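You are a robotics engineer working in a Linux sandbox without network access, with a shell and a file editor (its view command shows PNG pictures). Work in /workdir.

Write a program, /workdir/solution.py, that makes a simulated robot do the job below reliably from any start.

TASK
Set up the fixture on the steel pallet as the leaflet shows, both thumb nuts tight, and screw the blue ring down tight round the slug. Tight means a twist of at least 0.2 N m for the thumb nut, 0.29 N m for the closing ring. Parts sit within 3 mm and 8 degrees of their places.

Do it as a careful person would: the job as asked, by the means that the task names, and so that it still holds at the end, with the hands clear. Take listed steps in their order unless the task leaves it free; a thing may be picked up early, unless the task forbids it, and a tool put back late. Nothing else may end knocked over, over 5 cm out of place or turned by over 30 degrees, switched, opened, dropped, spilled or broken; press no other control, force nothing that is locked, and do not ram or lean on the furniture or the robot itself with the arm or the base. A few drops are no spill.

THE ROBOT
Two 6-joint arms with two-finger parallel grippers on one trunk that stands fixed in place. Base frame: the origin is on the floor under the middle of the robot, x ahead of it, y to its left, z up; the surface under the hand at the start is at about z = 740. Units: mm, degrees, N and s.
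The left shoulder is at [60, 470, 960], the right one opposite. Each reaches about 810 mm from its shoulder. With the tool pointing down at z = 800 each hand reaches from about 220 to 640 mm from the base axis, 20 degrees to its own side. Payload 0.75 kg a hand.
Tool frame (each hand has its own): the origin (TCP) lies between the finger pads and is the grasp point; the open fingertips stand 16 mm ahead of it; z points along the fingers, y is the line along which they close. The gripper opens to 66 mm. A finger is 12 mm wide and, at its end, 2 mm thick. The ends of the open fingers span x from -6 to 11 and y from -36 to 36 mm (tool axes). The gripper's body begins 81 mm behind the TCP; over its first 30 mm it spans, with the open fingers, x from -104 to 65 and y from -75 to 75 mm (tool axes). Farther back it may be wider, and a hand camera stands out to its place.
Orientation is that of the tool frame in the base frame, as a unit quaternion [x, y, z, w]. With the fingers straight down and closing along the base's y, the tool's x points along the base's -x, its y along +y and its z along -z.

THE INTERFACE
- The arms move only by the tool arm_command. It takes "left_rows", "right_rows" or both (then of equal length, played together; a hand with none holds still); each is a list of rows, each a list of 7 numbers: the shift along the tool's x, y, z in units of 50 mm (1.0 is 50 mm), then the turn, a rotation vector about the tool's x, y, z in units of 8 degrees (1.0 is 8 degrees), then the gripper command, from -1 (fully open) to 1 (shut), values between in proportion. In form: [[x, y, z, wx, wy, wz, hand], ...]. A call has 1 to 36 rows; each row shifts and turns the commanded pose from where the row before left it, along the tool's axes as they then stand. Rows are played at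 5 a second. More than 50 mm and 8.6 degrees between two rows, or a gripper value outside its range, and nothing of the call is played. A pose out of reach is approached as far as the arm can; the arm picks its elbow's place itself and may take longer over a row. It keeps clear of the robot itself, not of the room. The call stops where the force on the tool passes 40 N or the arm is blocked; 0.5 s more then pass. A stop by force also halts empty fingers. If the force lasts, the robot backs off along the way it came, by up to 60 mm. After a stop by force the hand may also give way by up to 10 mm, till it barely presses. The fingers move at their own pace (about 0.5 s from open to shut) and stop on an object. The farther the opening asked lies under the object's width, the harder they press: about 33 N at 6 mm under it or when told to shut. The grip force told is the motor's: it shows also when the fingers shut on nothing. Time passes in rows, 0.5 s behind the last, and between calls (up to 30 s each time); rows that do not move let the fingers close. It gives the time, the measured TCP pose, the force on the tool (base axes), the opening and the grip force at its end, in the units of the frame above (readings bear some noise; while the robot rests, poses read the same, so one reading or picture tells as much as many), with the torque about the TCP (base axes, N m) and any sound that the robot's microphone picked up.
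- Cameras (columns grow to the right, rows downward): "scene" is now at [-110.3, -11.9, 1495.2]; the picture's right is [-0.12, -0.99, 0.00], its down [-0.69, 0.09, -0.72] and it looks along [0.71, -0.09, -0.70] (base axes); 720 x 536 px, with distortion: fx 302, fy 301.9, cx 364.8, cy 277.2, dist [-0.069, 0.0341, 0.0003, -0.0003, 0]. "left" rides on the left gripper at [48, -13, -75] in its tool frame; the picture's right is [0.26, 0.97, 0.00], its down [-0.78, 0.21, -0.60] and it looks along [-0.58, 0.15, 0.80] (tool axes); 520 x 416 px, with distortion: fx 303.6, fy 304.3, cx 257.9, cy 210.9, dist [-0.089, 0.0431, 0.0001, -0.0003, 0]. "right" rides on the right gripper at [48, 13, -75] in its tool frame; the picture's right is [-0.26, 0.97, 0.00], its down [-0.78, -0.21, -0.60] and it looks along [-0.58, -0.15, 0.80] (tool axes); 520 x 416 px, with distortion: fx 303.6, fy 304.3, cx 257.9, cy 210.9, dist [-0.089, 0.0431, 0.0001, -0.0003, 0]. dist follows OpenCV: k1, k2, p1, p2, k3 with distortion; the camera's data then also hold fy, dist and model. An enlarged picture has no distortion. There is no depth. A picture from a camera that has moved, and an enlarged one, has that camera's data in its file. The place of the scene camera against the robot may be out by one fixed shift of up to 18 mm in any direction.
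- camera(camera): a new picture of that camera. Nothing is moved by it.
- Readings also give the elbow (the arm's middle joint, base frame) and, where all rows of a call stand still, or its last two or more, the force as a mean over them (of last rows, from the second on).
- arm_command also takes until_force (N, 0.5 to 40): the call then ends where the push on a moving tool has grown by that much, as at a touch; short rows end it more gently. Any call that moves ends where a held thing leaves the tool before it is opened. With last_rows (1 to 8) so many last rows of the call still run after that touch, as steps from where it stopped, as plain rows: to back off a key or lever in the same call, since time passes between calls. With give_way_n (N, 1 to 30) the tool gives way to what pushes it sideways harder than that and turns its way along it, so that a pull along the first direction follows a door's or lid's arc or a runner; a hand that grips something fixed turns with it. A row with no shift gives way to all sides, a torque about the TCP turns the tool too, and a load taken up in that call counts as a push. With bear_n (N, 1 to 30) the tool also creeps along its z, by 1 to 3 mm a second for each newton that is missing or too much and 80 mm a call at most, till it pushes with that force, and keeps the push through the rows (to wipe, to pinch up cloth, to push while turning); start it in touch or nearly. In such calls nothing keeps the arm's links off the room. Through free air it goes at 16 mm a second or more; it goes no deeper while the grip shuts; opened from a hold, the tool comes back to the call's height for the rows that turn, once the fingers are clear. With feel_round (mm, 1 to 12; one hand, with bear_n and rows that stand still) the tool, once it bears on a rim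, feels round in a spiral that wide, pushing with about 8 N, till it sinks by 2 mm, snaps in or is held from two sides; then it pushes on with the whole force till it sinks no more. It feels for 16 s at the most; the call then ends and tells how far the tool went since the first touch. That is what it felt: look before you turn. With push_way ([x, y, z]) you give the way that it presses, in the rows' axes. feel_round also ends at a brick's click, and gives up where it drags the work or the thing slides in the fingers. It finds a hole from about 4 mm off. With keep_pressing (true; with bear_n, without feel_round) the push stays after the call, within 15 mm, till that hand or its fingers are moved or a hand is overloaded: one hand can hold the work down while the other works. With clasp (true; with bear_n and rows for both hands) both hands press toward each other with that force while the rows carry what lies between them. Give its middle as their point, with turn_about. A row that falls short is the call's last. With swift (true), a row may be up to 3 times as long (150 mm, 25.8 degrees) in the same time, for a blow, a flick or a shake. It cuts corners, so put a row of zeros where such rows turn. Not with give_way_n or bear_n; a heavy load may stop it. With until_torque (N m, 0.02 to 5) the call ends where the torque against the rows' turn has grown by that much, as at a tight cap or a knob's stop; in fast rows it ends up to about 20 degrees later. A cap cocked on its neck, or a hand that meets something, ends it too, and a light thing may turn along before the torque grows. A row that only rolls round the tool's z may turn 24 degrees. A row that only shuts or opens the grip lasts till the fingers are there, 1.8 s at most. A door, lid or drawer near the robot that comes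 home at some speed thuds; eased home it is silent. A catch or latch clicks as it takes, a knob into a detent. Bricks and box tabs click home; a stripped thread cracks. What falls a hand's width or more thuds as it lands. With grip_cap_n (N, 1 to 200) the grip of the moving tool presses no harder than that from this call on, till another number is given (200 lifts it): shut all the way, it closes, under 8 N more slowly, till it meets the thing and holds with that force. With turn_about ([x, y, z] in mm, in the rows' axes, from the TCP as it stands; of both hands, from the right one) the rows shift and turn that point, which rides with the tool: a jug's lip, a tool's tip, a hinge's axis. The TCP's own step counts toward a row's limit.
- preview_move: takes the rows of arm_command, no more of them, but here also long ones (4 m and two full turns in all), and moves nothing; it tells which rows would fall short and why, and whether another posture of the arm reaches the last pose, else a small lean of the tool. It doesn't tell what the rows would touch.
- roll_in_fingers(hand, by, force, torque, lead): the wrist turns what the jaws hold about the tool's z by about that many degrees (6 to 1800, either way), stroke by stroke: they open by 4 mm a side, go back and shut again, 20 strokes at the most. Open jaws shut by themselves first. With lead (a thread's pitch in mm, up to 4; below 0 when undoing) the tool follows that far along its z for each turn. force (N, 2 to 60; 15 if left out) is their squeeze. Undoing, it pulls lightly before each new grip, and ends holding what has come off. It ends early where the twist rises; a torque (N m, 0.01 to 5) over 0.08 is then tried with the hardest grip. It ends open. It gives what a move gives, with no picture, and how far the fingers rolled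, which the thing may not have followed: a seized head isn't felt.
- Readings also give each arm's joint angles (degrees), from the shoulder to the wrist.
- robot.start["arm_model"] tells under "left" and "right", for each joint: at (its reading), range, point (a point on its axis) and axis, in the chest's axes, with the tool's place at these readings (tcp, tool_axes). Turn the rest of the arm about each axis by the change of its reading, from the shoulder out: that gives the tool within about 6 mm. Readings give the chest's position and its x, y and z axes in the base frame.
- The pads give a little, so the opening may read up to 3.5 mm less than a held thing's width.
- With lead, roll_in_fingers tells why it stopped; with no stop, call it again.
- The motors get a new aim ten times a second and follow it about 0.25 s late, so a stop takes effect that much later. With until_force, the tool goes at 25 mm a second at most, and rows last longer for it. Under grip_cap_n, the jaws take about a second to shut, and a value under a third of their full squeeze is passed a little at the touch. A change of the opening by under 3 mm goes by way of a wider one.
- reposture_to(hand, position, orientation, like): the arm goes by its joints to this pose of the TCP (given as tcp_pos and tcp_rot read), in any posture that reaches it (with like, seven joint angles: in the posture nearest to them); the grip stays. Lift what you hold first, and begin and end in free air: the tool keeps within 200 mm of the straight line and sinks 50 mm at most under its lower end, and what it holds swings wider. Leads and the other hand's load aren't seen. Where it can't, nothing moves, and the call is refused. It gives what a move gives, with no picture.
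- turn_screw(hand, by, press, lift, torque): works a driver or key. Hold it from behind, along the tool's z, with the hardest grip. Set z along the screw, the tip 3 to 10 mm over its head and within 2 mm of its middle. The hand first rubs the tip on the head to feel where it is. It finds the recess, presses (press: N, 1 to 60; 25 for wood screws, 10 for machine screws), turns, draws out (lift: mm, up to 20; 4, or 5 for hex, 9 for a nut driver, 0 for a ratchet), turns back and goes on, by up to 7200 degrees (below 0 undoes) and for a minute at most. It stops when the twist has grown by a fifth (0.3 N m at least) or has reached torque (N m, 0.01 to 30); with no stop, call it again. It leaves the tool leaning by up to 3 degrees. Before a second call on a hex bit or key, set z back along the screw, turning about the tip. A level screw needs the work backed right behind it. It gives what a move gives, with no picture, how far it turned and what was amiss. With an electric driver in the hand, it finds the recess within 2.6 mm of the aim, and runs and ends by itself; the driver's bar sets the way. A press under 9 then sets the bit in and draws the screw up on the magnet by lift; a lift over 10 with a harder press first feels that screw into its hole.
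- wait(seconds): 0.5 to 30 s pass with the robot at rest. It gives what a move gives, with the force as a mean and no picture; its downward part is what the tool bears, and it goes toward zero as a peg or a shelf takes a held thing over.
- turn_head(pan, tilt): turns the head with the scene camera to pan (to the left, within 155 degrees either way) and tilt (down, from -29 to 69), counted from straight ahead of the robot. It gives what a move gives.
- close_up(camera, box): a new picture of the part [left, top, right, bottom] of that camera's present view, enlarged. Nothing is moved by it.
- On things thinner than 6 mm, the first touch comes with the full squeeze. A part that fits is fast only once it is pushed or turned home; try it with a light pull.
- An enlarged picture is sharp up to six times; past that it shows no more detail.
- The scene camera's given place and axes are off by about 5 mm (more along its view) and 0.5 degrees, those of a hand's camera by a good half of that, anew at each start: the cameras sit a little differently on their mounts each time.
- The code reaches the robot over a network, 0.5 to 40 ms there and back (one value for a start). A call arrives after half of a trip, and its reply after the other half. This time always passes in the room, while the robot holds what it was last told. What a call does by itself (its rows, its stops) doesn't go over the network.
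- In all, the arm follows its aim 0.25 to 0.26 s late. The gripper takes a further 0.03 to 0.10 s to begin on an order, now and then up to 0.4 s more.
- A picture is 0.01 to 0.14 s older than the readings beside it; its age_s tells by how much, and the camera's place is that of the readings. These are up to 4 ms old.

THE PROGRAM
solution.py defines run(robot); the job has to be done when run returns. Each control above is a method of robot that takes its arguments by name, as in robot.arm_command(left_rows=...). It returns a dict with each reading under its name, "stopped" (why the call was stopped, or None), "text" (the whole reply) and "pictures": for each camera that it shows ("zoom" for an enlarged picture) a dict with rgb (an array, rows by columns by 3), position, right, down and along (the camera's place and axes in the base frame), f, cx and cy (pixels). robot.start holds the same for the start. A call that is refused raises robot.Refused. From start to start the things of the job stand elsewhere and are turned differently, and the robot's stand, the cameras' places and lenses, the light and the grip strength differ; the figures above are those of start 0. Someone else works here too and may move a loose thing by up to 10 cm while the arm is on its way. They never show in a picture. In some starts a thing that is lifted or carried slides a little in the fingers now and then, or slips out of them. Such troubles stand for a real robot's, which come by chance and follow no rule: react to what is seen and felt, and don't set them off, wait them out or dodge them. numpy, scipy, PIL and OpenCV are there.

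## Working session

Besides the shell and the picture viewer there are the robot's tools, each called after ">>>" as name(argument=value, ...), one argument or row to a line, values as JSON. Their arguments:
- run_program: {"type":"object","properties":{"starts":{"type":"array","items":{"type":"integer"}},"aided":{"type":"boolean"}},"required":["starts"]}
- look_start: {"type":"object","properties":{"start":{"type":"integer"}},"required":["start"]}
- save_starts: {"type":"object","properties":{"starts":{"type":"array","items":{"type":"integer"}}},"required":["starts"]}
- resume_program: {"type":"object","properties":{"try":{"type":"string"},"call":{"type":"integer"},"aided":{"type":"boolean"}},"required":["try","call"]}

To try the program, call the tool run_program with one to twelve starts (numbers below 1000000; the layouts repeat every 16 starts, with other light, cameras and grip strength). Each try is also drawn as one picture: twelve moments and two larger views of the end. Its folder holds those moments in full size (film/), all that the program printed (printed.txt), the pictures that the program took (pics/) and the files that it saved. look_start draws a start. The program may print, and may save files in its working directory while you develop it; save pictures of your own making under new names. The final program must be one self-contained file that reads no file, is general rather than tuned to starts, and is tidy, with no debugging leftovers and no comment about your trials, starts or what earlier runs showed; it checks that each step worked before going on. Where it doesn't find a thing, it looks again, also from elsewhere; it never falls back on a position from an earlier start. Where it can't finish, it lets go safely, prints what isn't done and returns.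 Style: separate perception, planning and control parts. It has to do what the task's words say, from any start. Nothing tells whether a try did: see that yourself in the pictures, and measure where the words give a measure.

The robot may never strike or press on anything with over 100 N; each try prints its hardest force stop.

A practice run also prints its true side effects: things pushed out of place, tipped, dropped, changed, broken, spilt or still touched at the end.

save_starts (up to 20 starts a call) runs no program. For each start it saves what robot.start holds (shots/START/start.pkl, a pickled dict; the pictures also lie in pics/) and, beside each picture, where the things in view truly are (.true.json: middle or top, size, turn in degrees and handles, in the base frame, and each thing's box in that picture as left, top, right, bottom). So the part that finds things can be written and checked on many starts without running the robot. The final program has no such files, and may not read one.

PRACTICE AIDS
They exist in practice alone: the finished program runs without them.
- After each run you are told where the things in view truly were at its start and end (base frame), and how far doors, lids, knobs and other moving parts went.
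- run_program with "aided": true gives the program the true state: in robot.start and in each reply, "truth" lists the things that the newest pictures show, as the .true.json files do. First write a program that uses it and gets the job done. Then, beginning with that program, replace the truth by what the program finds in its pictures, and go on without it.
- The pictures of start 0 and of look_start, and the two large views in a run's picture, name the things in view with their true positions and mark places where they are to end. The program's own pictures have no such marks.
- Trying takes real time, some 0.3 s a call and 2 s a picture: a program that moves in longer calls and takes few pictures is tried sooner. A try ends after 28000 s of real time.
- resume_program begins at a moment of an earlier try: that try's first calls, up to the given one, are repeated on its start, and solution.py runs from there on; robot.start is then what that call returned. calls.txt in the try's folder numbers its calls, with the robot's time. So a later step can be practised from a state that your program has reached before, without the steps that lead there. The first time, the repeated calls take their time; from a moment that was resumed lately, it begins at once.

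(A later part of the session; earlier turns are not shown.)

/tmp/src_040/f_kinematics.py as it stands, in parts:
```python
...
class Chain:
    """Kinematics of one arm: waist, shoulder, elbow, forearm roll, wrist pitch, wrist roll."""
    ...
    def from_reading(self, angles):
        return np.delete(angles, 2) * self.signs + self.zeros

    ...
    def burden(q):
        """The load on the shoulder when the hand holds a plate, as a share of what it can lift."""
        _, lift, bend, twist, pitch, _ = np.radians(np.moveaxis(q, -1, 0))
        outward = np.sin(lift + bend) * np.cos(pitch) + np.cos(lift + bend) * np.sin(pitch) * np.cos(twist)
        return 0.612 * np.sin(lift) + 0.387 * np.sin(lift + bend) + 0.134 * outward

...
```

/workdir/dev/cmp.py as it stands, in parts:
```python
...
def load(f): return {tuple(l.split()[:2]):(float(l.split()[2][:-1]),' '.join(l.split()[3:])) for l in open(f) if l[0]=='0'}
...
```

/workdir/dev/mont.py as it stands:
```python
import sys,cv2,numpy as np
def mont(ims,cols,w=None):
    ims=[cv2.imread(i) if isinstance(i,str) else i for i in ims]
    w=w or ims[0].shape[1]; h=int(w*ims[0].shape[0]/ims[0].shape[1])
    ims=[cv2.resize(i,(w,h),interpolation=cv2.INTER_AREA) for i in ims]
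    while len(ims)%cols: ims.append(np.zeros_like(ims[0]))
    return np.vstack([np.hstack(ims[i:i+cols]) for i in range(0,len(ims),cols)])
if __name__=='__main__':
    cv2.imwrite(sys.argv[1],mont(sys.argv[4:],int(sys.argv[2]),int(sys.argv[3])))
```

```bash
cd /workdir && cat src/h_plan.py
```

```text
# =====================================================================================
# PLANNING
# =====================================================================================

TIP, FINGER_END = 16.0, 1.7
DOWNWARD = turn(Y, 180)
SAFE_TILTS = dict(pin=(), slug=(8,), nut=(10, 20), ring=(15, 30), chuck=(15, 30), riser=(15, 30), jaw=())


class Grasp:
    """A way to hold a part: the tool's pose in the part's frame, and the width between the pads.

    The fingers' middle line crosses the anchor, so deep behind their tips, and leans about the
    closing line. A pinch takes a lying part by its end faces, from the side of y that its sign tells.
    The part may be left tipped, to settle by itself into the stance named; tips are such poses.
    Only a firm grasp holds it steadily enough to go into its seat.
    """

    def __init__(self, kind, anchor, depth, yaw, lean, width, cost, pinch=0):
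        middle = 0.5 if kind in ('nut', 'ring') else 2.0
        self.pose = (shift(anchor) @ turn(X, -90 * pinch) @ turn(Z, yaw) @ turn(Y, lean) @ DOWNWARD
                     @ shift(-middle, 0, depth - TIP))
        self.width, self.lean, self.depth = width, lean, depth
        self.cost = cost + abs(lean) / 60 + (min(abs(lean), 50) / 45) ** 2
        self.opening = min(width + 13, Arm.FULL_OPENING)
        self.firm = abs(lean) < 36 if kind in PLATES else kind != 'jaw' or yaw % 90 == 0
        if pinch and kind == 'jaw':
            self.stance, self.tilts = 'on its back', np.array([0, 45, -45, 85, -85, 95, -95])
            self.tips = np.array([shift(JAW_RADIUS * np.radians(tilt) * X) @ turn(Z, tilt) for tilt in self.tilts])
        else:
            safe = [tilt for tilt in SAFE_TILTS[kind] if abs(lean) - tilt > 20]
            self.stance, self.tilts = 'upright', np.array([42, 55] if pinch and kind in PLATES else [0] + safe)
            skin = SHAPES[kind].skin
            turns = [turn(X if pinch else np.sign(lean) * heading(yaw + 90), -tilt) for tilt in self.tilts]
            edges = [skin[carry(tip, skin)[:, 2].argmin()] for tip in turns]
            self.tips = np.array([shift(edge) @ tip @ shift(-edge) for tip, edge in zip(turns, edges)])


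def make_grasps(kind):
    """The grasps of a part; a nut, a ring or a jaw may have to be taken from its underside."""
    leans = [sign * lean for lean in (0, 5, 10, 15, 20, 27, 35, 42, 48) for sign in (1, -1)][1:]
    steep = [sign * lean for lean in (55, 62, 75, 90, 105, 120, 132, 138, 150, 165, 180) for sign in (1, -1)][:-1]
    table = dict(
        pin=(10.0, [0], leans + steep[:8], [((0, 0, 30), 7, 0), ((0, 0, 29), 3, 0.5), ((0, 0, 28), 0.5, 1.0)]),
        slug=(25.0, [0], leans + steep[:8], [((0, 0, 49), 7, 0), ((0, 0, 42), 7, 0.3), ((0, 0, 42), 3, 0.7)]),
        nut=(26.0, [0], leans + steep, [((0, 0, 11), 6.5, 0), ((0, 0, 11), 4, 0.4), ((0, 0, 13), 4, 0.6), ((0, 0, 11), 2, 0.9)]),
        ring=(58.0, [0], leans + steep, [((0, 0, 16), 7, 0), ((0, 0, 19), 5, 0.4)]),
        chuck=(46.0, range(0, 180, 15), leans + steep[:4], [((0, 0, 24), 7, 0)]),
        riser=(56.0, [0], leans + steep[:8], [((0, 0, 8), 5.5, 0), ((0, 0, 8), 3, 0.4)]),
        jaw=(36.0, [90, -90], leans + steep, [((0, 2.5, 34), 7, 0), ((0, 2.5, 30), 3, 0.4)]))
    width, yaws, leans, anchors = table[kind]
    grasps = [Grasp(kind, np.array(anchor) - (kind == 'jaw' and abs(lean) > 90) * (2 * anchor[2] - HEIGHT[kind]) * Z,
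                    depth, yaw, lean, width, cost) for anchor, depth, cost in anchors for yaw in yaws for lean in leans]
    return grasps + make_odd_grasps(kind)


def make_odd_grasps(kind):
    """The grasps for a plate on edge, a round part that has rolled against something, and a jaw that lies badly."""
    length = HEIGHT[kind]
    if kind in PLATES:
        return [Grasp(kind, (0, -21, length / 2), 7, 0, lean, length, 1.0, pinch=-1) for lean in (0, 20, -20, 35, -35)]
    if kind in ROUND_KINDS:
        reaches = dict(pin=[(0, 1.5), (1.5, 1.5)], slug=[(0, 2), (5, 2)], nut=[(0, 3), (6, 3)], ring=[(26, 5)])[kind]
        return [Grasp(kind, (0, y, length / 2), depth, 0, 0, length, 3 + y / 30, pinch=1) for y, depth in reaches]
    skewed = [Grasp(kind, (0, 4, 34), 7, yaw, sign * lean, 36.0, 1.0)
              for yaw in (75, -75, 105, -105) for lean in (42, 48, 62, 75, 90, 105) for sign in (1, -1)]
    return skewed + [Grasp(kind, (0, 15, length / 2), 6, yaw, lean, length, 1.0, pinch=1)
                     for yaw in (0, 180) for lean in (0, 20, -20, 35, -35, 42, -42, 48, -48, 65, -65, 85, -85)]


def make_symmetries(kind):
    """The motions that leave a part as it is."""
    step = 15 if kind in ROUND_KINDS else 360 if kind == 'jaw' else 180
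    flips = [np.eye(4)] + [turn(X, 180, Z * HEIGHT[kind] / 2)] * (kind in ('pin', 'slug', 'riser'))
    return [flip @ turn(Z, yaw) for flip in flips for yaw in range(0, 360, step)]


GRASPS = {kind: make_grasps(kind) for kind in HEIGHT}
SLIDING_GRASPS = dict(
    riser=[Grasp('riser', (x, 0, 8), 4, 0, lean, 56.0, abs(x) / 60) for x in (-62, -45, 0, 45, 62) for lean in (0, 20, -20, 35, -35, 48, -48)],
    chuck=[grasp for grasp in GRASPS['chuck'] if abs(grasp.lean) in (0, 20, 35, 48)])
SYMMETRIES = {kind: np.array(make_symmetries(kind)) for kind in HEIGHT}


@functools.lru_cache(64)
def hand_points(opening, outermost=False):
    """Points on the gripper and the margin that each should keep; the margins grow toward the wrist."""
    fingers = [FINGERS[side].skin + side * (opening / 2 + FINGER_END) * Y for side in (-1, 1)]
    points = np.vstack(fingers + [SHAPES['palm'].skin])
    if outermost:
        points = points[ConvexHull(points).vertices]
    return points, 0.6 + 0.055 * (TIP - points[:, 2])


def resting(part, pose):
    """The pose at which a part so turned rests on the board, with its middle over that origin."""
    pose = pose @ shift(-part.shape.middle)
    return shift(Z * (BOARD_Z - part.at(pose).skin[:, 2].min())) @ pose


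def settled(part, pose):
    """The pose that a part takes when it is left on the board."""
    skin, back, axis = part.at(pose).skin, pose[:3, 1], pose[:3, 2]
    if axis[2] > 0.5:
        return swing(axis, Z, skin[skin[:, 2].argmin()]) @ pose
    if part.kind == 'jaw' and axis[2] > -0.5 and back[2] < 0.4:
        way = JAW_RADIUS * np.arccos(-back[2]) * unit(back * (1, 1, 0))
        return shift(way) @ swing(back, -Z, pose[:3, 3]) @ pose
    return pose


class Planner:
    """Chooses grasps, resting places and paths."""

    APPROACH, SQUEEZE = 42.0, 2.0

    def __init__(self, world):
        self.world, self.shunned = world, []

    def strain(self, arm, poses, rise, kind=None):
        """How awkward it is for the arm to be at each pose and to lift such a part from it; infinite if it can't."""
        bare = arm.calibration.bare(poses)
        slack = np.minimum(arm.chain.slack(bare), arm.chain.slack(shift(Z * rise) @ bare))
        q = arm.chain.solve(bare)
        _, _, bend, twist, pitch, roll = np.moveaxis(q, -1, 0)
        lean = np.degrees(np.arccos(np.clip(-bare[..., 2, 2], -1, 1)))
        able = (slack > 2) & (lean < 53) & (bend < 150) & (pitch > 22) & (pitch < 118) & (abs(twist) < 80) & (abs(roll) < 163)
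        cost = 1.5 * (1 - slack / 30).clip(0) ** 2 + (roll / 200) ** 2 + (twist / 70) ** 2 + (lean / 60) ** 2
        if kind in PLATES:
            burden = arm.chain.burden(q) * dict(chuck=1.0, riser=0.97)[kind]
            able, cost = able & (burden < 0.997), cost + 3 * ((burden - 0.952) / 0.041).clip(0) ** 2
        for other, pose in self.shunned:
            if other is arm:
                apart = np.abs(poses - pose)[..., :3, :] / (0.25, 0.25, 0.25, 15)
                cost = cost + 1.5 * (apart.max((-2, -1)) < 1)
        return np.where(able, cost, np.inf)

    @staticmethod
    def reaches(arm, pose):
        """Whether the arm gets to a pose, however awkwardly."""
        return arm.chain.slack(arm.calibration.bare(pose)) > -3 and angle_between(pose[:3, 2], -Z) < 60

    def room(self, pose, opening, part):
        """How much room the open hand has to spare at a pose and on its way there."""
        room = np.inf
        for back, outermost in ((0, True), (0, False), (15, False), (self.APPROACH, False)):
            if room > -self.SQUEEZE:
                points, margins = hand_points(opening, outermost)
                room = min(room, self.world.clearance(carry(pose @ shift(-back * Z), points), margins, [part]))
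        return room

    def crowding(self, pose, opening, part):
        """A cost for want of room; the hand gives up its margins only as a last resort."""
        room = self.room(pose, opening, part)
        return np.inf if room <= -self.SQUEEZE else 1.2 * max(0.0, 1 - room / 5) ** 2 + (room < 0) * (5 - 2 * room)

    def easiest(self, part, tools, strains, opening):
        """The cost and the index of the easiest of some poses of the tool at a part."""
        best = (np.inf, None)
        for k in np.argsort(strains):
            if strains[k] >= best[0]:
                break
            cost = strains[k] + self.crowding(tools[k], opening, part)
            if cost < best[0]:
                best = (cost, k)
        return best

    def has_room(self, part, pose, room):
        """Whether a part at a pose would keep so far from all things but the board."""
        skin, skip = part.at(pose).skin, [part, self.world.board]
        return self.world.clearance(skin + 25 * Z, room, skip) >= 0 and all(
            body.distance(skin).min() >= room for body in self.world.bodies
            if body not in skip and norm(body.middle - skin.mean(0)) < body.shape.radius + part.shape.radius + room)

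    def free_spots(self, part, count):
        """Upright poses of a part on the board with room round them, those nearest to the pallet first."""
        world, spots = self.world, []
        half = BOARD_SIZE / 2 - 30
        grid = [(x, y, 0) for x in np.arange(-half[0], half[0], 20) for y in np.arange(-half[1], half[1], 20)]
        points = sorted(carry(world.board.pose, grid), key=lambda p: norm(p - world.pallet.pose[:3, 3]) + 0.4 * p[0])
        yaws = (0,) if part.kind in ROUND_KINDS else (0, 90, 45, 135)
        for point, yaw, room in ((p, yaw, room) for room in (24, 12) for p in points for yaw in yaws):
            if len(spots) < count and all(norm(point - spot[:3, 3]) > 55 for spot in spots):
                pose = frame(world.board.pose[:3, :3], point) @ turn(Z, yaw)
                overhang = (np.abs(carry(inverse(world.board.pose), part.at(pose).skin)[:, :2]) - BOARD_SIZE / 2).max()
                if overhang < -10 and self.has_room(part, pose, room):
                    spots.append(pose)
        return spots

    def transfer(self, part, seats):
        """The next move on the cheapest way of a part to one of the seats; it may end at a resting place."""
        search = Search(self, part, seats)
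        best = search.solve()
        if best.cost > Search.RESTAGING + 0.5:
            spots = self.free_spots(part, 22)
            yaws = range(0, 360, 45) if part.kind == 'jaw' else (0,)
            best = search.solve('upright', [spot @ turn(Z, yaw) for spot in spots[:12] for yaw in yaws])
            stances = [('upright', 0)] if part.kind in PLATES else [('on its back', -90)]
            stances += [('on its head', 180)] * bool(part.axis[2] < -0.3 and part.kind not in PLATES)
            stances += [('on its face', 90)] * bool(part.kind == 'jaw' and part.pose[2, 1] > 0.7)
            for role, tilt in stances:
                if best.cost > 3 * Search.RESTAGING:
                    poses = [resting(part, spot @ turn(Z, yaw) @ turn(X, tilt)) for spot in spots for yaw in range(0, 360, 30)]
                    best = search.solve(role, [pose for pose in poses if self.has_room(part, pose, 5)])
        if part.kind in PLATES and best.cost > 3.5 * Search.RESTAGING:
            slide = self.slide(part)
            return slide if slide.arm else best
        return best

    def slide(self, part):
        """A short slide that frees a plate which can't be lifted where it lies."""
        best, spins, board = Transfer(np.inf), SYMMETRIES[part.kind], [self.world.board]
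        moves = [shift(length * heading(angle)) for length in (30, 55) for angle in range(0, 360, 30)]
        moves = [move for move in moves if self.has_room(part, move @ part.pose, 8)
                 and self.has_room(part, between(np.eye(4), move, 0.4) @ part.pose, 0)
                 and overlap(part.at(move @ part.pose), board) < overlap(part, board) + 12 * (abs(part.axis[2]) < 0.99) + 2]
        for arm, grasp, start in itertools.product(self.world.link.arms, SLIDING_GRASPS[part.kind], part.pose @ spins):
            tool = start @ grasp.pose
            cost = grasp.cost + self.strain(arm, tool, 15)
            if moves and cost < best.cost:
                cost += self.crowding(tool, grasp.opening, part)
            if moves and cost < best.cost:
                tools = np.array(moves) @ tool
                strains = np.minimum(self.strain(arm, tools, 15, part.kind), self.strain(arm, tools, 15) + 5)
                extra, k = self.easiest(part, tools, strains, grasp.opening)
                if cost + extra < best.cost:
                    best = Transfer(cost + extra, arm, grasp, start, moves[k] @ start, slides=True)
        return best

    def refuge(self, arm):
        """A pose on the board at which the arm can leave its load: upright, or else as it is."""
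        part = arm.load
        spots = self.free_spots(part, 8)
        yaws = range(0, 360, 180 if part.kind in PLATES else 30)
        for stance in (np.eye(4), swing(part.pose[2, :3], Z)) * bool(spots):
            poses = np.array([resting(part, spot @ turn(Z, yaw) @ stance) for spot in spots for yaw in yaws])
            tools = poses @ inverse(arm.hold)
            k = self.easiest(part, tools, self.strain(arm, tools, 20, part.kind), round(arm.grip_width + 9))[1]
            if k is not None:
                return poses[k]

    def strokes(self, part):
        """The arm, the grasp and the poses of an upright part through which one stroke turns it farthest."""
        poses = np.array([part.pose @ turn(Z, yaw) for yaw in range(0, 360, 5)])
        best = (0, None, None, None)
        for grasp, arm in itertools.product(GRASPS[part.kind], self.world.link.arms):
            if abs(grasp.lean) <= 20 and grasp.depth > 6:
                tools = poses @ grasp.pose
                rolls = arm.chain.solve(arm.calibration.bare(tools))[:, 5]
                able = np.isfinite(self.strain(arm, tools, 12)) & (np.abs(rolls) < 153)
                order = np.array([k for k in np.argsort(rolls) if able[k]], int)
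                run = max(np.split(order, np.flatnonzero(np.diff(rolls[order]) > 9) + 1), key=len)
                merit = len(run) / (1 + abs(grasp.lean) / 15)
                if merit > best[0] and all(self.room(tool, grasp.width + 9, part) > 0 for tool in tools[run[::4]]):
                    best = (merit, arm, grasp, poses[run])
        return best[1:]

    def route(self, arm, goal):
        """A path of the joints to a pose, no higher than it needs to be; None if there is none."""
        points, margins = hand_points(round(max(arm.opening, arm.width)))
        if arm.load:
            skin = carry(arm.hold, arm.load.shape.skin)
            points, margins = np.vstack([points, skin]), np.r_[margins, np.full(len(skin), 6.0 * (arm.load.kind in PLATES))]

        def is_free(pose):
            return self.world.clearance(carry(pose, points), margins + 12, [arm.load]) >= 0

        ends = [arm.pose, goal]
        lows = [carry(end, points)[:, 2].min() for end in ends]
        for tuck, level in itertools.product((0, 70), min(lows) + np.arange(0, 260, 15)):
            tops = []
            for end, low in zip(ends, lows):
                inward = unit((arm.chain.shoulder - end[:3, 3]) * (1, 1, 0))
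                tops.append(shift(Z * max(0.0, level - low) + tuck * inward * (level - low > 60)) @ end)
            distance, angle = gap(*tops)
            joints = np.linspace(*map(arm.calibration.solve, tops), int(max(distance / 14, angle / 3.5)) + 2)
            crossing = [arm.calibration.pose(q) for q in joints]
            if distance < 8 and angle < 4 or all(map(is_free, crossing)):
                if arm.load and not tuck:
                    crossing = self.lowered(arm, crossing, ends, is_free)
                up = arm.line(crossing[0], 30) if gap(ends[0], crossing[0])[0] > 1 else []
                down = arm.line(goal, 25, crossing[-1]) if gap(goal, crossing[-1])[0] > 1 else []
                return up + arm.through(crossing, 26 if arm.load else 38) + down

    @staticmethod
    def lowered(arm, crossing, ends, is_free):
        """A level crossing, lowered wherever there is room, so that a load has little way to fall."""
        spare = np.zeros(len(crossing))
        for k, pose in enumerate(crossing):
            for drop in range(6, int(pose[2, 3] - min(end[2, 3] for end in ends)), 6):
                lower = shift(-drop * Z) @ pose
                if arm.chain.slack(arm.calibration.bare(lower)) < 2 or not is_free(lower):
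                    break
                spare[k] = drop
        for k, end in zip((0, -1), ends):
            spare[k] = min(spare[k], max(0.0, crossing[k][2, 3] - end[2, 3]))
        along = np.cumsum([0.0] + [gap(a, b)[0] for a, b in zip(crossing, crossing[1:])])
        drops = (spare + 2.0 * (np.abs(along - along[:, None]) - 16).clip(0)).min(1)
        return [shift(-drop * Z) @ pose for drop, pose in zip(drops, crossing)]


class Transfer:
    """A plan to move a part once: to a seat, or to a resting place if that is None."""

    def __init__(self, cost, arm=None, grasp=None, start=None, end=None, seat=None, slides=False):
        self.cost, self.arm, self.grasp, self.start, self.end = cost, arm, grasp, start, end
        self.seat, self.slides = seat, slides


class Search:
    """Finds the cheapest chain of up to four moves that brings a part to a seat.

    Two tables tell, for each stop and each hold, what it costs to pick the part up there and to
    place it there. They begin as lower bounds, and are made exact where the cheapest chain runs.
    """

    PICK, PLACE = 0, 1
    RESTAGING = 2.2

    def __init__(self, planner, part, seats):
        self.planner, self.part, self.seats = planner, part, seats
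        self.holds = list(itertools.product(planner.world.link.arms, GRASPS[part.kind]))
        self.stops, self.chosen = [], {}
        self.costs = np.zeros((2, 0, len(self.holds)))
        self.add('start', [part.pose])
        self.add('seat', [seat.pose for seat in seats])

    def options(self, action, role, poses, hold):
        """For each of the poses, those that come to the same, and what they cost if nothing is near."""
        (arm, grasp), same, extra = hold, SYMMETRIES[self.part.kind], 0.0
        if action == self.PLACE:
            same = same[same[:, 2, 2] > 0]
            if role == grasp.stance:
                same, extra = (same[:, None] @ grasp.tips).reshape(-1, 4, 4), np.tile(np.abs(grasp.tilts) / 25, len(same))
        options = np.array(poses)[:, None] @ same
        tools = options @ grasp.pose
        points, margins = hand_points(grasp.opening, True)
        lowest = (tools[..., 2, :3] @ points.T - margins).min(-1) + tools[..., 2, 3]
        able = (lowest > (BENCH_Z if role == 'start' else BOARD_Z)) & (grasp.firm or role != 'seat')
        strains = self.planner.strain(arm, tools, self.seats[0].hover if role == 'seat' else 18, self.part.kind)
        return options, np.where(able, strains + extra, np.inf)

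    def add(self, role, poses):
        costs = np.full((2, len(poses), len(self.holds)), np.inf)
        for action in dict(start=[self.PICK], seat=[self.PLACE]).get(role, [self.PICK, self.PLACE]):
            for k, hold in enumerate(self.holds):
                costs[action, :, k] = self.options(action, role, poses, hold)[1].min(1)
        self.stops += [(role, pose) for pose in poses]
        self.costs = np.concatenate([self.costs, costs], 1)

    def make_exact(self, action, stop, k):
        (role, pose), grasp = self.stops[stop], self.holds[k][1]
        (options,), (strains,) = self.options(action, role, [pose], self.holds[k])
        opening = grasp.opening if action == self.PICK else grasp.width + 7
        self.costs[action, stop, k], best = self.planner.easiest(self.part, options @ grasp.pose, strains, opening)
        self.chosen[action, stop, k] = None if best is None else options[best]

    def cheapest_chain(self):
        """The cost of the cheapest chain by the tables, and the entries that it runs through."""
        done = np.array([role == 'seat' for role, _ in self.stops])
        grasps = np.array([grasp.cost for _, grasp in self.holds])
        to_go, layers = np.where(done, 0, np.inf), []
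        for _ in range(4):
            placing = self.costs[self.PLACE] + to_go[:, None]
            moving = self.costs[self.PICK] + grasps + placing.min(0)
            to_go = np.where(done, 0, moving.min(1) + self.RESTAGING)
            layers.append((moving.argmin(1), placing.argmin(0)))
        entries, stop = [], 0
        for holds, ends in reversed(layers):
            if not done[stop]:
                entries += [(self.PICK, stop, holds[stop]), (self.PLACE, ends[holds[stop]], holds[stop])]
                stop = ends[holds[stop]]
        return to_go[0] - self.RESTAGING, entries

    def solve(self, role=None, poses=()):
        """The first move of the cheapest chain, after more stops have been added."""
        if poses:
            self.add(role, poses)
        while True:
            cost, entries = self.cheapest_chain()
            if not np.isfinite(cost):
                return Transfer(np.inf)
            rough = [entry for entry in entries if entry not in self.chosen]
            if not rough:
                _, stop, k = entries[1]
                seat = self.seats[stop - 1] if self.stops[stop][0] == 'seat' else None
                return Transfer(cost, *self.holds[k], self.chosen[entries[0]], self.chosen[entries[1]], seat)
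            self.make_exact(*rough[0])


class Seat:
    """Where a part belongs on the pallet, and the heights over the pallet's foot on its way there.

    The part's foot is clear of everything at top, meets its guide at entry, and slides freely down to
    rest. From there a threaded part is screwed down till it takes a twist, in N m.
    """

    def __init__(self, name, kind, pallet, place, entry, top=None, rest=None, twist=None):
        z = place[2, 3]
        self.name, self.kind, self.pallet, self.place, self.twist = name, kind, pallet, place, twist
        self.entry, self.hover, self.rest = entry - z, (top or entry) + 13 - z, (rest or z) - z
        self.part = self.borne = None

    @property
    def pose(self):
        return self.pallet.pose @ self.place

    @property
    def finished(self):
        return self.part is not None and (self.twist is None or self.borne is not None)

    @property
    def fault(self):
        if not self.finished:
            return f'{self.name} is not tight' if self.part else f'{self.name} is not in place'
        if self.twist and self.borne < self.twist:
            return f'{self.name} may not be tight, as the fingers slip on it at {self.borne:.2f} N m'

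    def height(self, part):
        """How far a part is above the seat."""
        return (part.middle - carry(self.pose, part.shape.middle))[2]

    def guides(self, part):
        """Whether a part is in this seat's guide, at whatever height."""
        aside = (part.middle - carry(self.pose, part.shape.middle))[:2]
        return part.kind == self.kind and norm(aside) < 4 and self.height(part) < self.entry + 3

    def holds(self, part):
        """Whether a part has gone in as far as it slides."""
        upright = np.max((part.pose @ SYMMETRIES[self.kind])[:, 2, 2]) > np.cos(np.radians(6))
        return self.guides(part) and upright and self.height(part) < self.rest + 3.2


def make_seats(pallet):
    """The seats in the leaflet's order, in groups within which the order is free."""
    chuck = PALLET_TOP + RISER_TOP
    flange, boss = chuck + FLANGE_TOP, chuck + BOSS_TOP
    floor = boss - BORE_DEPTH
    slug_top = floor + HEIGHT['slug']
    return [
        [Seat('a dowel pin', 'pin', pallet, shift(x, 0, PALLET_TOP - PIN_DEPTH), PALLET_TOP) for x in (-PIN_X, PIN_X)],
        [Seat('the riser', 'riser', pallet, shift(PALLET_TOP * Z), STUD_TOP)],
        [Seat('the chuck body', 'chuck', pallet, shift(chuck * Z), STUD_TOP)],
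        [Seat('a thumb nut', 'nut', pallet, shift(x, 0, flange), STUD_TOP, rest=flange + 8.0, twist=0.2)
         for x in (-STUD_X, STUD_X)],
        [Seat('a soft jaw', 'jaw', pallet, shift(floor * Z) @ turn(Z, yaw), boss) for yaw in (0, 180)],
        [Seat('the slug', 'slug', pallet, shift(floor * Z), floor + HEIGHT['jaw'])],
        [Seat('the ring', 'ring', pallet, shift(RING_Z * Z), slug_top - 26, top=slug_top, rest=RING_Z + 6, twist=0.29)]]
```

```bash
cd /workdir/dev && cat > t40.py <<'E'
import sys,pickle,glob,numpy as np
from lib import *
def show(run):
    log=pickle.load(open(f'/workdir/runs/{run}/log.pkl','rb'))
    st=pickle.load(open('/workdir/shots/0/start.pkl','rb'))
    ch={s:Chain(st['arm_model'][s],np.array([0,0,960.])) for s in('left','right')}
    for i,(n,kw,r) in enumerate(log):
        if 119<=i<=131 and n=='arm_command':
            s='left' if 'left_rows' in kw else 'right'
            q=ch[s].from_reading(np.array(r[s+'_joint angles'],float))
            print(i,s,len(kw[s+'_rows']),np.round(r[s+'_tcp_pos']),np.round(q,1),round(float(Chain.burden(q)),3),r[s+'_contact_force'],r['stopped'])
show('040_start204')
E
python3 t40.py; grep -h "draw in" ../runs/04*/log.txt; sed -n 1,285p ../src/g_arm.py
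```

```text
   draw in [573.7  132.03 822.84] 0.9008380825954143
   draw in [513.65  46.74 825.03] 0.9023618222840051
   draw in [567.92 115.19 836.09] 0.8994027124785269
   draw in [499.79  54.91 826.03] 0.9032690781535119


class Calibration:
    """A Kalman filter for where a tool truly is, given its joint readings.

    Its state holds joint offsets, the joints' sag under the arm's own weight, a shift of the
    arm's base and a twist of the tool.
    """

    SIGMA = np.r_[[0.7, 0.7, 1.0, 2.6, 2.6, 2.8], [0.3, 0.3, 0.5, 0.8, 0.8, 0.3], [10, 10, 4], spread(1.0, 0.5)]

    def __init__(self, chain):
        self.chain = chain
        self.state, self.covariance = np.zeros(21), np.diag(self.SIGMA ** 2)

    def doubted(self):
        """A copy that is nearly as unsure as at first."""
        other = Calibration(self.chain)
        other.state, other.covariance = self.state, self.covariance + 0.6 * other.covariance
        return other

    def leverage(self, q):
        """How hard a weight at the hand bends each joint, about 1 at the most."""
        return -self.chain.jacobian(q, back=90)[2] / np.radians([1, 550, 300, 110, 110, 1e6])

    def pose(self, q):
        bent = q + self.state[:6] + self.state[6:12] * self.leverage(q)
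        return shift(self.state[12:15]) @ self.chain.forward(bent) @ screw(self.state[15:], 0 * Z)

    def bare(self, poses):
        """Poses of the tool, less the errors at both ends of the chain."""
        return shift(-self.state[12:15]) @ poses @ inverse(screw(self.state[15:], 0 * Z))

    def solve(self, pose):
        """The joint readings at which the tool is truly at this pose."""
        pose = self.bare(pose)
        offsets = self.state[:6] + self.state[6:12] * self.leverage(self.chain.solve(pose) - self.state[:6])
        return np.clip(self.chain.solve(pose, offsets[2]) - offsets, -Chain.LIMITS, Chain.LIMITS)

    def sensitivity(self, q):
        joints = self.chain.jacobian(q)
        return np.hstack([joints, joints * self.leverage(q), np.eye(6)[:, :3], np.kron(np.eye(2), self.pose(q)[:3, :3])])

    def doubt(self, q):
        """The covariance of the tool's pose."""
        rows = self.sensitivity(q)
        return rows @ self.covariance @ rows.T + np.diag(spread(0.1, 0.03) ** 2)

    def learn(self, q, twist, covariance):
        """Takes in what a fit found, which began from doubt(q)."""
        before = self.doubt(q)
        gain = self.covariance @ self.sensitivity(q).T @ np.linalg.inv(before)
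        self.state = self.state + gain @ twist
        self.covariance = self.covariance - gain @ (before - covariance) @ gain.T

    def loosen(self, variances):
        """Lets the joint offsets wander, as they do with travel and load."""
        self.covariance[range(6), range(6)] += variances


class Friction:
    """A Kalman filter for each joint: how far its aim is off, and by what play it trails the aim."""

    SCATTER = np.array([0.09, 0.15, 0.22, 0.12, 0.16, 0.14])
    SOFTNESS = np.array([0.3, 1.0, 0.6, 0.5, 0.6, 0.4])

    def __init__(self):
        self.play = np.array([0.10, 1.10, 0.30, 0.14, 0.18, 0.14])
        self.covariance = np.zeros((6, 2, 2))
        self.covariance[:, 1, 1] = (0.25 * self.play) ** 2
        self.loosen(0.6)

    def loosen(self, degrees):
        self.covariance[:, 0, 0] += (degrees * self.SOFTNESS) ** 2

    def learn(self, way, misses):
        """Takes in by how much the joints that moved missed their goals; gives the errors of their aims."""
        rows = np.stack([np.abs(way), -way], 1)
        linked = np.einsum('jab,jb->ja', self.covariance, rows)
        gain = linked / ((rows * linked).sum(1) + self.SCATTER ** 2)[:, None]
        self.play = (self.play + gain[:, 1] * misses).clip(0.03, 1.8)
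        self.covariance -= gain[:, :, None] * linked[:, None, :]
        self.covariance[:, 1, 1] += (0.03 * self.play * way) ** 2
        return gain[:, 0] * misses


class Arm:
    """One soft arm. Its aims lead the joints by their play in a move, and rest on them afterwards."""

    FULL_OPENING, PAD_GIVE = 66.0, 1.5

    def __init__(self, link, side):
        self.link, self.side = link, side
        self.chain = Chain(link.reading['arm_model'][side], link.CHEST)
        self.calibration, self.friction = Calibration(self.chain), Friction()
        self.q = self.read_joints(link.reading)
        self.aim = self.q.copy()
        self.opening = self.FULL_OPENING
        self.load = self.hold = self.grip_width = None
        self.mount = inverse(self.chain.forward(self.q)) @ View(link.reading['pictures'][side]).pose

    # ---- state

    def read_joints(self, reading):
        """Joint angles from the coarse joint readings and the finer reading of the tool's pose."""
        q = self.chain.from_reading(reading[f'{self.side}_joint angles'])
        pose = frame(Rotation.from_quat(reading[f'{self.side}_tcp_rot']).as_matrix(), reading[f'{self.side}_tcp_pos'])
        weights = 1 / spread(0.12, 0.06)
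        rows = np.vstack([self.chain.jacobian(q) * weights[:, None], np.eye(6) / 0.04])
        return q + np.linalg.lstsq(rows, np.r_[twist_to(self.chain.forward(q), pose) * weights, np.zeros(6)])[0]

    def refresh(self):
        q = self.read_joints(self.link.reading)
        self.calibration.loosen(0.0006 * np.abs(q - self.q) + 0.003 * np.minimum(np.abs(q - self.q), 1.0))
        self.q = q
        self.carry_load()

    def carry_load(self):
        if self.load:
            self.load.pose = self.pose @ self.hold

    @property
    def pose(self):
        return self.calibration.pose(self.q)

    @property
    def width(self):
        return self.link.reading[f'{self.side}_gripper_width']

    @property
    def force(self):
        return np.array(self.link.reading[f'{self.side}_contact_force'])

    @property
    def twist(self):
        """The torque against a clockwise turn about the vertical."""
        return self.link.reading[f'{self.side}_torque'][2]

    def bodies(self, pose):
        """The fingers and the palm at a pose of the tool."""
        width = self.width + self.PAD_GIVE * bool(self.load)
        fingers = [Body('finger', pose @ shift(side * width / 2 * Y), FINGERS[side]) for side in (-1, 1)]
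        return fingers + [Body('palm', pose)]

    # ---- motion

    def rows(self, aims):
        """Rows of arm_command that take the aim through these joint angles."""
        poses = [self.chain.forward(aim) for aim in [self.aim] + aims]
        rows = []
        for start, end in zip(poses, poses[1:]):
            distance, angle = gap(start, end)
            rolls = distance < 1e-6 and norm(start[:3, 2] - end[:3, 2]) < 1e-8
            count = int(max(distance / 48, angle / (23.5 if rolls else 7.8))) + 1
            stops = [between(start, end, k / count) for k in range(count + 1)]
            for a, b in zip(stops, stops[1:]):
                twist = (twist_to(np.eye(4), inverse(a) @ b) / spread(50.0, 8.0)).round(7)
                rows.append([*map(float, twist), 1 - 2 * self.opening / self.FULL_OPENING])
        return rows

    def command(self, aims, **options):
        """Plays aims; gives why the arm stopped early, if it did."""
        rows, stopped = self.rows(aims), None
        while rows and not stopped:
            reply = self.link.call('arm_command', **{f'{self.side}_rows': rows[:36]}, **options)
            stopped = reply['stopped'] or ('a pose was out of reach' if 'out of reach' in reply['text'] else None)
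            rows = rows[36:]
        self.aim = aims[-1]
        if stopped:
            self.forget_aim()
        return stopped

    def forget_aim(self):
        self.aim = self.q.copy()
        self.friction.loosen(1.0)

    def lead(self, path):
        """The aims that take the joints through a path, and the way that each joint moves last."""
        way, turned, aims = np.zeros(6), self.q, []
        for q in path:
            moves = np.where(way * (q - turned) > 0, True, np.abs(q - turned) > np.where(way, 0.1, 0.03))
            way, turned = np.where(moves, np.sign(q - turned), way), np.where(moves, q, turned)
            aims.append(turned + way * self.friction.play)
        return aims, way, turned

    def follow(self, path, **options):
        """Takes the joints through a path in free air, a row for each point."""
        start = self.q
        aims, way, end = self.lead(path)
        stopped = self.command(aims + [aims[-1]] * (1 + (len(aims) > 1)) + [end], **options)
        if not stopped:
            self.friction.loosen(0.03 + 0.012 * np.abs(end - start).max())
            self.aim = self.aim + self.friction.learn(way, self.q - end) + 0.5 * (way == 0) * (self.q - end)
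        return stopped

    def push(self, path, **options):
        """Like follow, but the arm may be held back on its way, and then keeps pushing."""
        aims = self.lead(path)[0]
        return self.command(aims + aims[-1:], **options)

    def relax(self):
        self.command([self.q])

    def line(self, goal, step, start=None):
        """The joints' path for a straight move of the tool, gentle at both ends."""
        start = self.pose if start is None else start
        distance, angle = gap(start, goal)
        return [self.calibration.solve(between(start, goal, share)) for share in eased(max(distance / step, angle / 5))]

    def through(self, poses, step):
        """The joints' path through poses that lie close together, at an even pace."""
        joints = np.array([self.calibration.solve(pose) for pose in poses])
        gaps = np.array([gap(a, b) for a, b in zip(poses, poses[1:])]) / (step, 7)
        rows = np.cumsum(np.r_[0, np.c_[gaps, np.abs(np.diff(joints, axis=0)) / 7].max(1)])
        return list(np.array([np.interp(eased(rows[-1]) * rows[-1], rows, joint) for joint in joints.T]).T)

    def move(self, goal, step=25.0, **options):
        return self.follow(self.line(goal, step), **options)

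    def dip(self, depth):
        """The joint angles after sinking by the shoulder alone, which leaves the other joints at rest."""
        return self.q + np.eye(6)[1] * depth / -self.chain.jacobian(self.q)[2, 1]

    def trim(self, goal, point, tolerance, axes, tries):
        """Brings the tool to a pose by as few joints as will do; gives the miss as a share of the tolerance.

        The miss is judged at a point that rides with the tool, along the columns of axes.
        """
        for attempt in range(2 * tries + 1):
            pose = self.pose
            judge = np.eye(6)
            judge[:3, 3:] = np.cross(carry(pose, point) - pose[:3, 3], np.eye(3))
            judge[:3] = np.linalg.solve(axes, judge[:3])
            judge /= tolerance[:, None]
            miss, rows = judge @ twist_to(pose, goal), judge @ self.chain.jacobian(self.q)
            worst = max(norm(miss[:2]), *np.abs(miss[2:]))
            if worst < 1 + 0.6 * attempt / tries or attempt == 2 * tries or gap(pose, goal)[0] > 30:
                return worst
            options = []
            for chosen in np.array(list(itertools.product((0, 1), repeat=6))[1:]):
                used = rows * chosen
                change = np.linalg.solve(used.T @ used + 0.3 * np.eye(6), used.T @ miss)
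                options.append((((miss - used @ change) ** 2).sum() + 0.6 * ((used * Friction.SCATTER) ** 2).sum(), change))
            if self.follow([self.q + min(options, key=lambda option: option[0])[1]]):
                return np.inf

    def set_opening(self, opening, **options):
        self.opening = float(np.clip(opening, 0, self.FULL_OPENING))
        self.command([self.aim], **options)


def eased(count):
    """Shares of a move of so many full steps, with shorter steps at both ends."""
    steps = np.ones(max(int(np.ceil(count)), 1))
    if count > 1.5:
        steps = np.r_[0.45, np.ones(int(np.ceil(count - 1.2))), 0.55, 0.2]
    return np.cumsum(steps) / steps.sum()


class Link:
    """The robot, with its latest reading and both arms."""

    CHEST = np.array([0.0, 0.0, 960.0])

    def __init__(self, robot):
        self.robot, self.reading = robot, robot.start
        self.arms = [Arm(self, side) for side in ('left', 'right')]

    def call(self, name, **arguments):
        try:
            self.reading = getattr(self.robot, name)(**arguments)
        except self.robot.Refused as refusal:
            raise Setback(f'the robot refused a call: {refusal}') from refusal
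        for arm in self.arms:
            arm.refresh()
        return self.reading

    def close_up(self, camera, zoom=1.0, way=Z):
        """An enlarged picture round a direction given in the camera's axes."""
        lens = self.robot.start['pictures'][camera]
        size = np.array(lens['rgb'].shape[1::-1])
        middle = np.array([lens['cx'], lens['cy']]) + lens['f'] * way[:2] / max(way[2], 1e-3)
        corner = (middle - size / zoom / 2).clip(0, size - size / zoom)
        box = [int(round(edge)) for edge in (*corner, *(corner + size / zoom))]
        return View(self.robot.close_up(camera=camera, box=box)['pictures']['zoom'])Traceback (most recent call last):
  File "/workdir/dev/t40.py", line 12, in <module>
    show('040_start204')
    ~~~~^^^^^^^^^^^^^^^^
  File "/workdir/dev/t40.py", line 7, in show
    for i,(n,kw,r) in enumerate(log):
          ^^^^^^^^
ValueError: too many values to unpack (expected 3)
```

```bash
cd /workdir/dev && cat hooks.py | head -60; python3 -c "
import pickle
l=pickle.load(open('/workdir/runs/040_start204/log.pkl','rb'))
print(type(l),len(l)); e=l[125]; print([type(x) for x in e]); print(e[0], list(e[1])[:5])"
```

```text
# ---------------- dev hooks
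import pickle, time, os, sys
np.set_printoptions(precision=2, suppress=True, linewidth=200)
TXT = open('log.txt', 'w'); REC = []; NCALL = [0]; T0 = time.time()
def say(*a): print(*a, file=TXT, flush=True)
def dtw(t): return np.r_[t[:3], np.degrees(t[3:])]
TN = {'steel pallet':'pallet','dowel pin':'pin','riser plate':'riser','chuck body':'chuck','soft jaw':'jaw','slim aluminium slug':'slug','thumb nut':'nut','closing ring':'ring'}
TRUTH = []; OFF = [None]
def terr(b, since, w):
    ts = [t for n, t in TRUTH if n >= since and TN[t['name']] == b.kind]
    if OFF[0] is None:
        ps = [t for n, t in TRUTH if TN[t['name']] == 'pallet']
        if ps: OFF[0] = np.array(ps[-1]['centre']) - w.pallet.middle
    if not ts or OFF[0] is None: return ''
    t = min(ts, key=lambda t: norm(t['centre'] - b.middle - OFF[0])); e = b.middle + OFF[0] - t['centre']; a = angle_between(b.axis, Z)
    da = min(abs(a - t['tilt']), abs(180 - a - t['tilt']))
    return f"!{e.round(0).astype(int)}t{a:.0f}/{t['tilt']}" if norm(e) > 2.5 or da > 3 else ''
TIME_CAP = 1600
class Spy:
    def __init__(s, r): s.r = r; s.start = r.start; s.Refused = r.Refused; s.t = s.t0 = r.start.get('t', 0)
    def __getattr__(s, n):
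        def f(**kw):
            if s.t - s.t0 > TIME_CAP: raise RuntimeError('dev time cap')
            r = getattr(s.r, n)(**kw); NCALL[0] += 1; s.t = r.get('t', s.t)
            for t in r.get('truth') or []:
                if t['name'] in TN: TRUTH.append((NCALL[0], t))
            if n not in ('close_up',):
                REC.append((n, kw, {k: v for k, v in r.items() if k not in ('pictures', 'truth')}))
                if r.get('stopped') or n not in ('arm_command', 'turn_head') or 'ound' in r['text'] or 'heard' in r['text']:
                    say('   CALL', NCALL[0], n, {k: v for k, v in kw.items() if 'rows' not in k}, '|', ' / '.join(l for l in r['text'].split('\n') if not l.startswith(('left_', 'right_', 'chest', 'head', 'truth')))[:500])
            return r
        return f
def _draw(view, bodies, others, k=1):
    im = np.ascontiguousarray(cv2.resize(view.rgb[..., ::-1], None, fx=k, fy=k))
    for b in bodies:
        t = Trace(view, b, others)
        if len(t):
            t.match(0.3, 1.2)
            for p, s in zip(t.pixels, t.strength):
                cv2.circle(im, tuple(int(x) for x in ((p + .5) * k - .5) * 16), 14, (0, 255, 0) if s > 0.25 else (0, 0, 255), -1, cv2.LINE_AA, 4)
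    return im
class _P(pickle.Pickler):
    light = False
    def persistent_id(s, o):
        if isinstance(o, type) and globals().get(o.__name__) is o and o.__name__ not in ('Rotation',): return ('class', o.__name__)
        if isinstance(o, Shape):
            for k, v in SHAPES.items():
                if v is o: return ('shape', k)
        if isinstance(o, View): o._maps = {}; o.__dict__.pop('edges', None); o._padded = (None, None)
        if s.light and isinstance(o, Link): return ('link', json.dumps({k: v for k, v in o.reading.items() if 'width' in k}))
def dumps(o, light):
    import io
    f = io.BytesIO(); p = _P(f); p.light = light; p.dump(o); return f.getvalue()
import json
_look = World.look; NLOOK = [0]; LOOKS = []
def look(self, arm, focus, *a, **kw):
    since = NCALL[0] + 1; t = time.process_time(); before = arm.pose; hold = arm.hold; snap = dumps((self.bodies, arm, self.scene_pose), True)
    s = _look(self, arm, focus, *a, **kw); NLOOK[0] += 1; t = time.process_time() - t
<class 'dict'> 3Traceback (most recent call last):
  File "<string>", line 4, in <module>
    print(type(l),len(l)); e=l[125]; print([type(x) for x in e]); print(e[0], list(e[1])[:5])
                             ~^^^^^
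KeyError: 125
```

```bash
cd /workdir/dev && cat > t40.py <<'E'
import sys,pickle,glob,numpy as np
from lib import *
st=pickle.load(open('/workdir/shots/0/start.pkl','rb'))
ch={s:Chain(st['arm_model'][s],np.array([0,0,960.])) for s in('left','right')}
def recs(run):
    log=pickle.load(open(f'/workdir/runs/{run}/log.pkl','rb'))
    return [v for v in log.values() if isinstance(v,list) and v and isinstance(v[0],tuple) and isinstance(v[0][0],str)][0]
log=recs('040_start204')
k=[i for i,(n,kw,r) in enumerate(log) if r.get('stopped') and 'blocked' in r['stopped']][0]
for i,(n,kw,r) in enumerate(log):
    if k-4<=i<=k+2 and n=='arm_command':
        s='left' if 'left_rows' in kw else 'right'
        q=ch[s].from_reading(np.array(r[s+'_joint angles'],float))
        print(i,s,len(kw[s+'_rows']),np.round(r[s+'_tcp_pos']),np.round(q,1),round(float(Chain.burden(q)),3),r[s+'_contact_force'],r['stopped'])
E
python3 t40.py; grep -l "blocked" ../runs/03[3-9]*/log.txt ../runs/04*/log.txt; grep -h "PLAN chuck" ../runs/03[4-9]*/log.txt ../runs/04*/log.txt | awk '$11>500||$12>500' | cut -c1-110 | head -40
```

```text
60 left 12 [540.  44. 794.] [-45.6  67.4  43.2  17.9  47.8 -41.8] 0.978 [2.5, -2.5, -1.1] None
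61 left 3 [540.  45. 792.] [-45.6  67.3  43.8  18.5  47.  -42.2] 0.978 [0.6, -0.3, -0.5] None
62 left 1 [540.  45. 792.] [-45.7  67.3  43.8  18.5  47.  -42.2] 0.978 [-0.4, -1.7, 0.4] None
63 left 7 [538.  48. 802.] [-45.7  66.1  44.   18.   48.7 -41.2] 0.973 [3.3, -2.3, -4.1] None
64 left 23 [499.  30. 823.] [-46.7  65.   39.5   5.8  60.  -13.1] 0.965 [2.4, -2.8, -1.4] stopped in row 9 (left hand): the arm was blocked; the commanded pose is now the measured one
65 left 10 [500.  34. 858.] [-46.5  63.   36.4   5.8  66.1 -12.5] 0.961 [-3.5, 3.7, -4.2] None
66 left 22 [312. -46. 808.] [-57.6  54.9  64.9 -27.1  45.   63.6] 0.877 [-0.5, 0.1, -3.7] None
../runs/037_start168/log.txt
../runs/039_start184/log.txt
../runs/040_start204/log.txt
PLAN chuck left cost 1.18 lean -20 depth 7 seat True [534.82 230.77 775.18] [0.   0.24 0.97] [397.08 -49.03 79
PLAN chuck left cost 2.53 lean -35 depth 7 seat True [590.15 214.69 775.97] [-0. -0.  1.] [455.61 -52.49 794. 
PLAN chuck left cost 2.65 lean -10 depth 7 seat False [590.88 212.62 775.9 ] [ 0. -0.  1.] [365.08   9.04 758.
PLAN chuck right cost 0.11 lean -5 depth 7 seat True [365.19   9.64 775.9 ] [-0.  0.  1.] [455.7  -52.43 794. 
PLAN chuck right cost 0.11 lean -5 depth 7 seat True [369.69 -31.72 775.9 ] [-0.  0.  1.] [455.65 -52.33 794. 
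PLAN chuck left cost 0.38 lean -10 depth 7 seat True [559.37 124.63 775.73] [-0. -0.  1.] [404.37  49.69 794. 
PLAN chuck left cost 6.99 lean -55 depth 7 seat False [636.04 152.34 768.44] [0.34 0.01 0.94] [487.2  217.9  7
PLAN chuck left cost 3.92 lean 48 depth 7 seat False [635.42 152.23 768.7 ] [0.37 0.   0.93] [573.78 152.21 75
PLAN chuck left cost 11.63 lean 62 depth 7 seat False [582.76 122.6  807.01] [0.69 0.05 0.73] [479.11 220.21 7
PLAN chuck left cost 16.62 lean -20 depth 7 seat False [603.17 147.8  786.01] [0.66 0.01 0.75] [621.25 147.55 
PLAN chuck left cost 0.01 lean 0 depth 7 seat True [575.7  251.18 775.98] [-0.  0.  1.] [448.35  98.56 794.  ]
PLAN chuck left cost 2.16 lean -35 depth 7 seat True [549.4   49.32 775.87] [-0. -0.  1.] [399.34 -54.51 794. 
PLAN chuck left cost 7.69 lean -55 depth 7 seat False [616.56 110.11 772.57] [0.38 0.   0.93] [358.22 -90.53 7
PLAN chuck right cost 0.00 lean 0 depth 7 seat True [356.65 -89.62 775.9 ] [ 0. -0.  1.] [447.66 -88.79 794.  
PLAN chuck right cost 0.00 lean 0 depth 7 seat True [ 344.34 -158.23  775.9 ] [-0.  0.  1.] [447.49 -88.78 794
PLAN chuck left cost 0.61 lean -15 depth 7 seat True [560.69 264.46 775.93] [-0.  0.  1.] [459.56   0.58 794. 
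PLAN chuck left cost 0.06 lean 0 depth 7 seat True [507.11 292.46 775.93] [-0. -0.  1.] [396.58  54.59 794.  ]
PLAN chuck left cost 3.64 lean -35 depth 7 seat True [554.48  16.76 775.84] [-0.  0.  1.] [413.71  50.88 794. 
PLAN chuck left cost 0.82 lean -20 depth 7 seat True [555.48  90.22 775.88] [-0. -0.  1.] [452.22   1.3  794. 
PLAN chuck left cost 2.61 lean -35 depth 7 seat True [544.74  30.04 775.79] [-0. -0.  1.] [404.   -64.39 794. 
PLAN chuck left cost 6.92 lean -55 depth 7 seat False [635.36 152.01 768.76] [0.34 0.01 0.94] [487.05 217.64 7
PLAN chuck left cost 0.15 lean -5 depth 7 seat True [481.51 221.82 775.9 ] [-0.  0.  1.] [451.03  41.29 794.  
PLAN chuck left cost 0.11 lean -5 depth 7 seat True [452.14  40.41 820.74] [ 0.05 -0.    1.  ] [451.09  41.23 
PLAN chuck left cost 2.51 lean -35 depth 7 seat True [583.39 220.05 775.9 ] [ 0. -0.  1.] [451.89 -49.19 794. 
PLAN chuck left cost 7.32 lean -62 depth 7 seat False [630.64 157.41 768.97] [ 0.37 -0.    0.93] [561.56 225.9
PLAN chuck left cost 0.17 lean -5 depth 7 seat True [554.66 227.86 775.9 ] [ 0. -0.  1.] [446.92  46.76 794.  
PLAN chuck left cost 0.78 lean -20 depth 7 seat True [505.77  83.7  775.67] [-0.  0.  1.] [398.29 -39.6  794. 
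PLAN chuck left cost 7.29 lean -55 depth 7 seat False [614.74  92.12 773.42] [ 0.36 -0.    0.93] [ 357.55 -108
PLAN chuck right cost 0.00 lean 0 depth 7 seat True [ 357.23 -107.54  775.9 ] [ 0. -0.  1.] [ 447.12 -106.77  
PLAN chuck left cost 0.06 lean 0 depth 7 seat True [505.06 288.26 775.99] [-0.  0.  1.] [397.44  49.42 794.  ]
PLAN chuck left cost 3.63 lean -35 depth 7 seat True [540.99  10.74 775.8 ] [-0.01  0.    1.  ] [400.06  44.09
PLAN chuck left cost 1.18 lean -20 depth 7 seat True [543.36 231.21 774.5 ] [-0.01  0.24  0.97] [402.8  -46.93
PLAN chuck left cost 6.91 lean -55 depth 7 seat False [623.11 160.12 768.07] [0.33 0.   0.94] [474.52 225.59 7
PLAN chuck left cost 0.15 lean -5 depth 7 seat True [467.89 228.11 775.9 ] [ 0. -0.  1.] [438.5   49.11 794.  
PLAN chuck left cost 2.20 lean -35 depth 7 seat True [558.67  46.97 775.87] [-0. -0.  1.] [408.13 -56.02 794. 
PLAN chuck left cost 0.78 lean -20 depth 7 seat True [509.66  62.6  775.89] [-0.  0.  1.] [401.65 -60.15 794. 
PLAN chuck left cost 7.57 lean -55 depth 7 seat False [621.33  89.67 773.7 ] [0.38 0.   0.93] [ 362.72 -109.45
PLAN chuck right cost 0.00 lean 0 depth 7 seat True [ 361.51 -107.9   775.9 ] [0. 0. 1.] [ 452.19 -108.24  794
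PLAN chuck left cost 1.10 lean -20 depth 7 seat True [590.76 119.   775.92] [-0.  0.  1.] [452.74  -6.61 794. 
PLAN chuck left cost 0.64 lean -15 depth 7 seat True [541.07 260.37 775.89] [-0.  0.  1.] [445.47  -5.2  794. 
```

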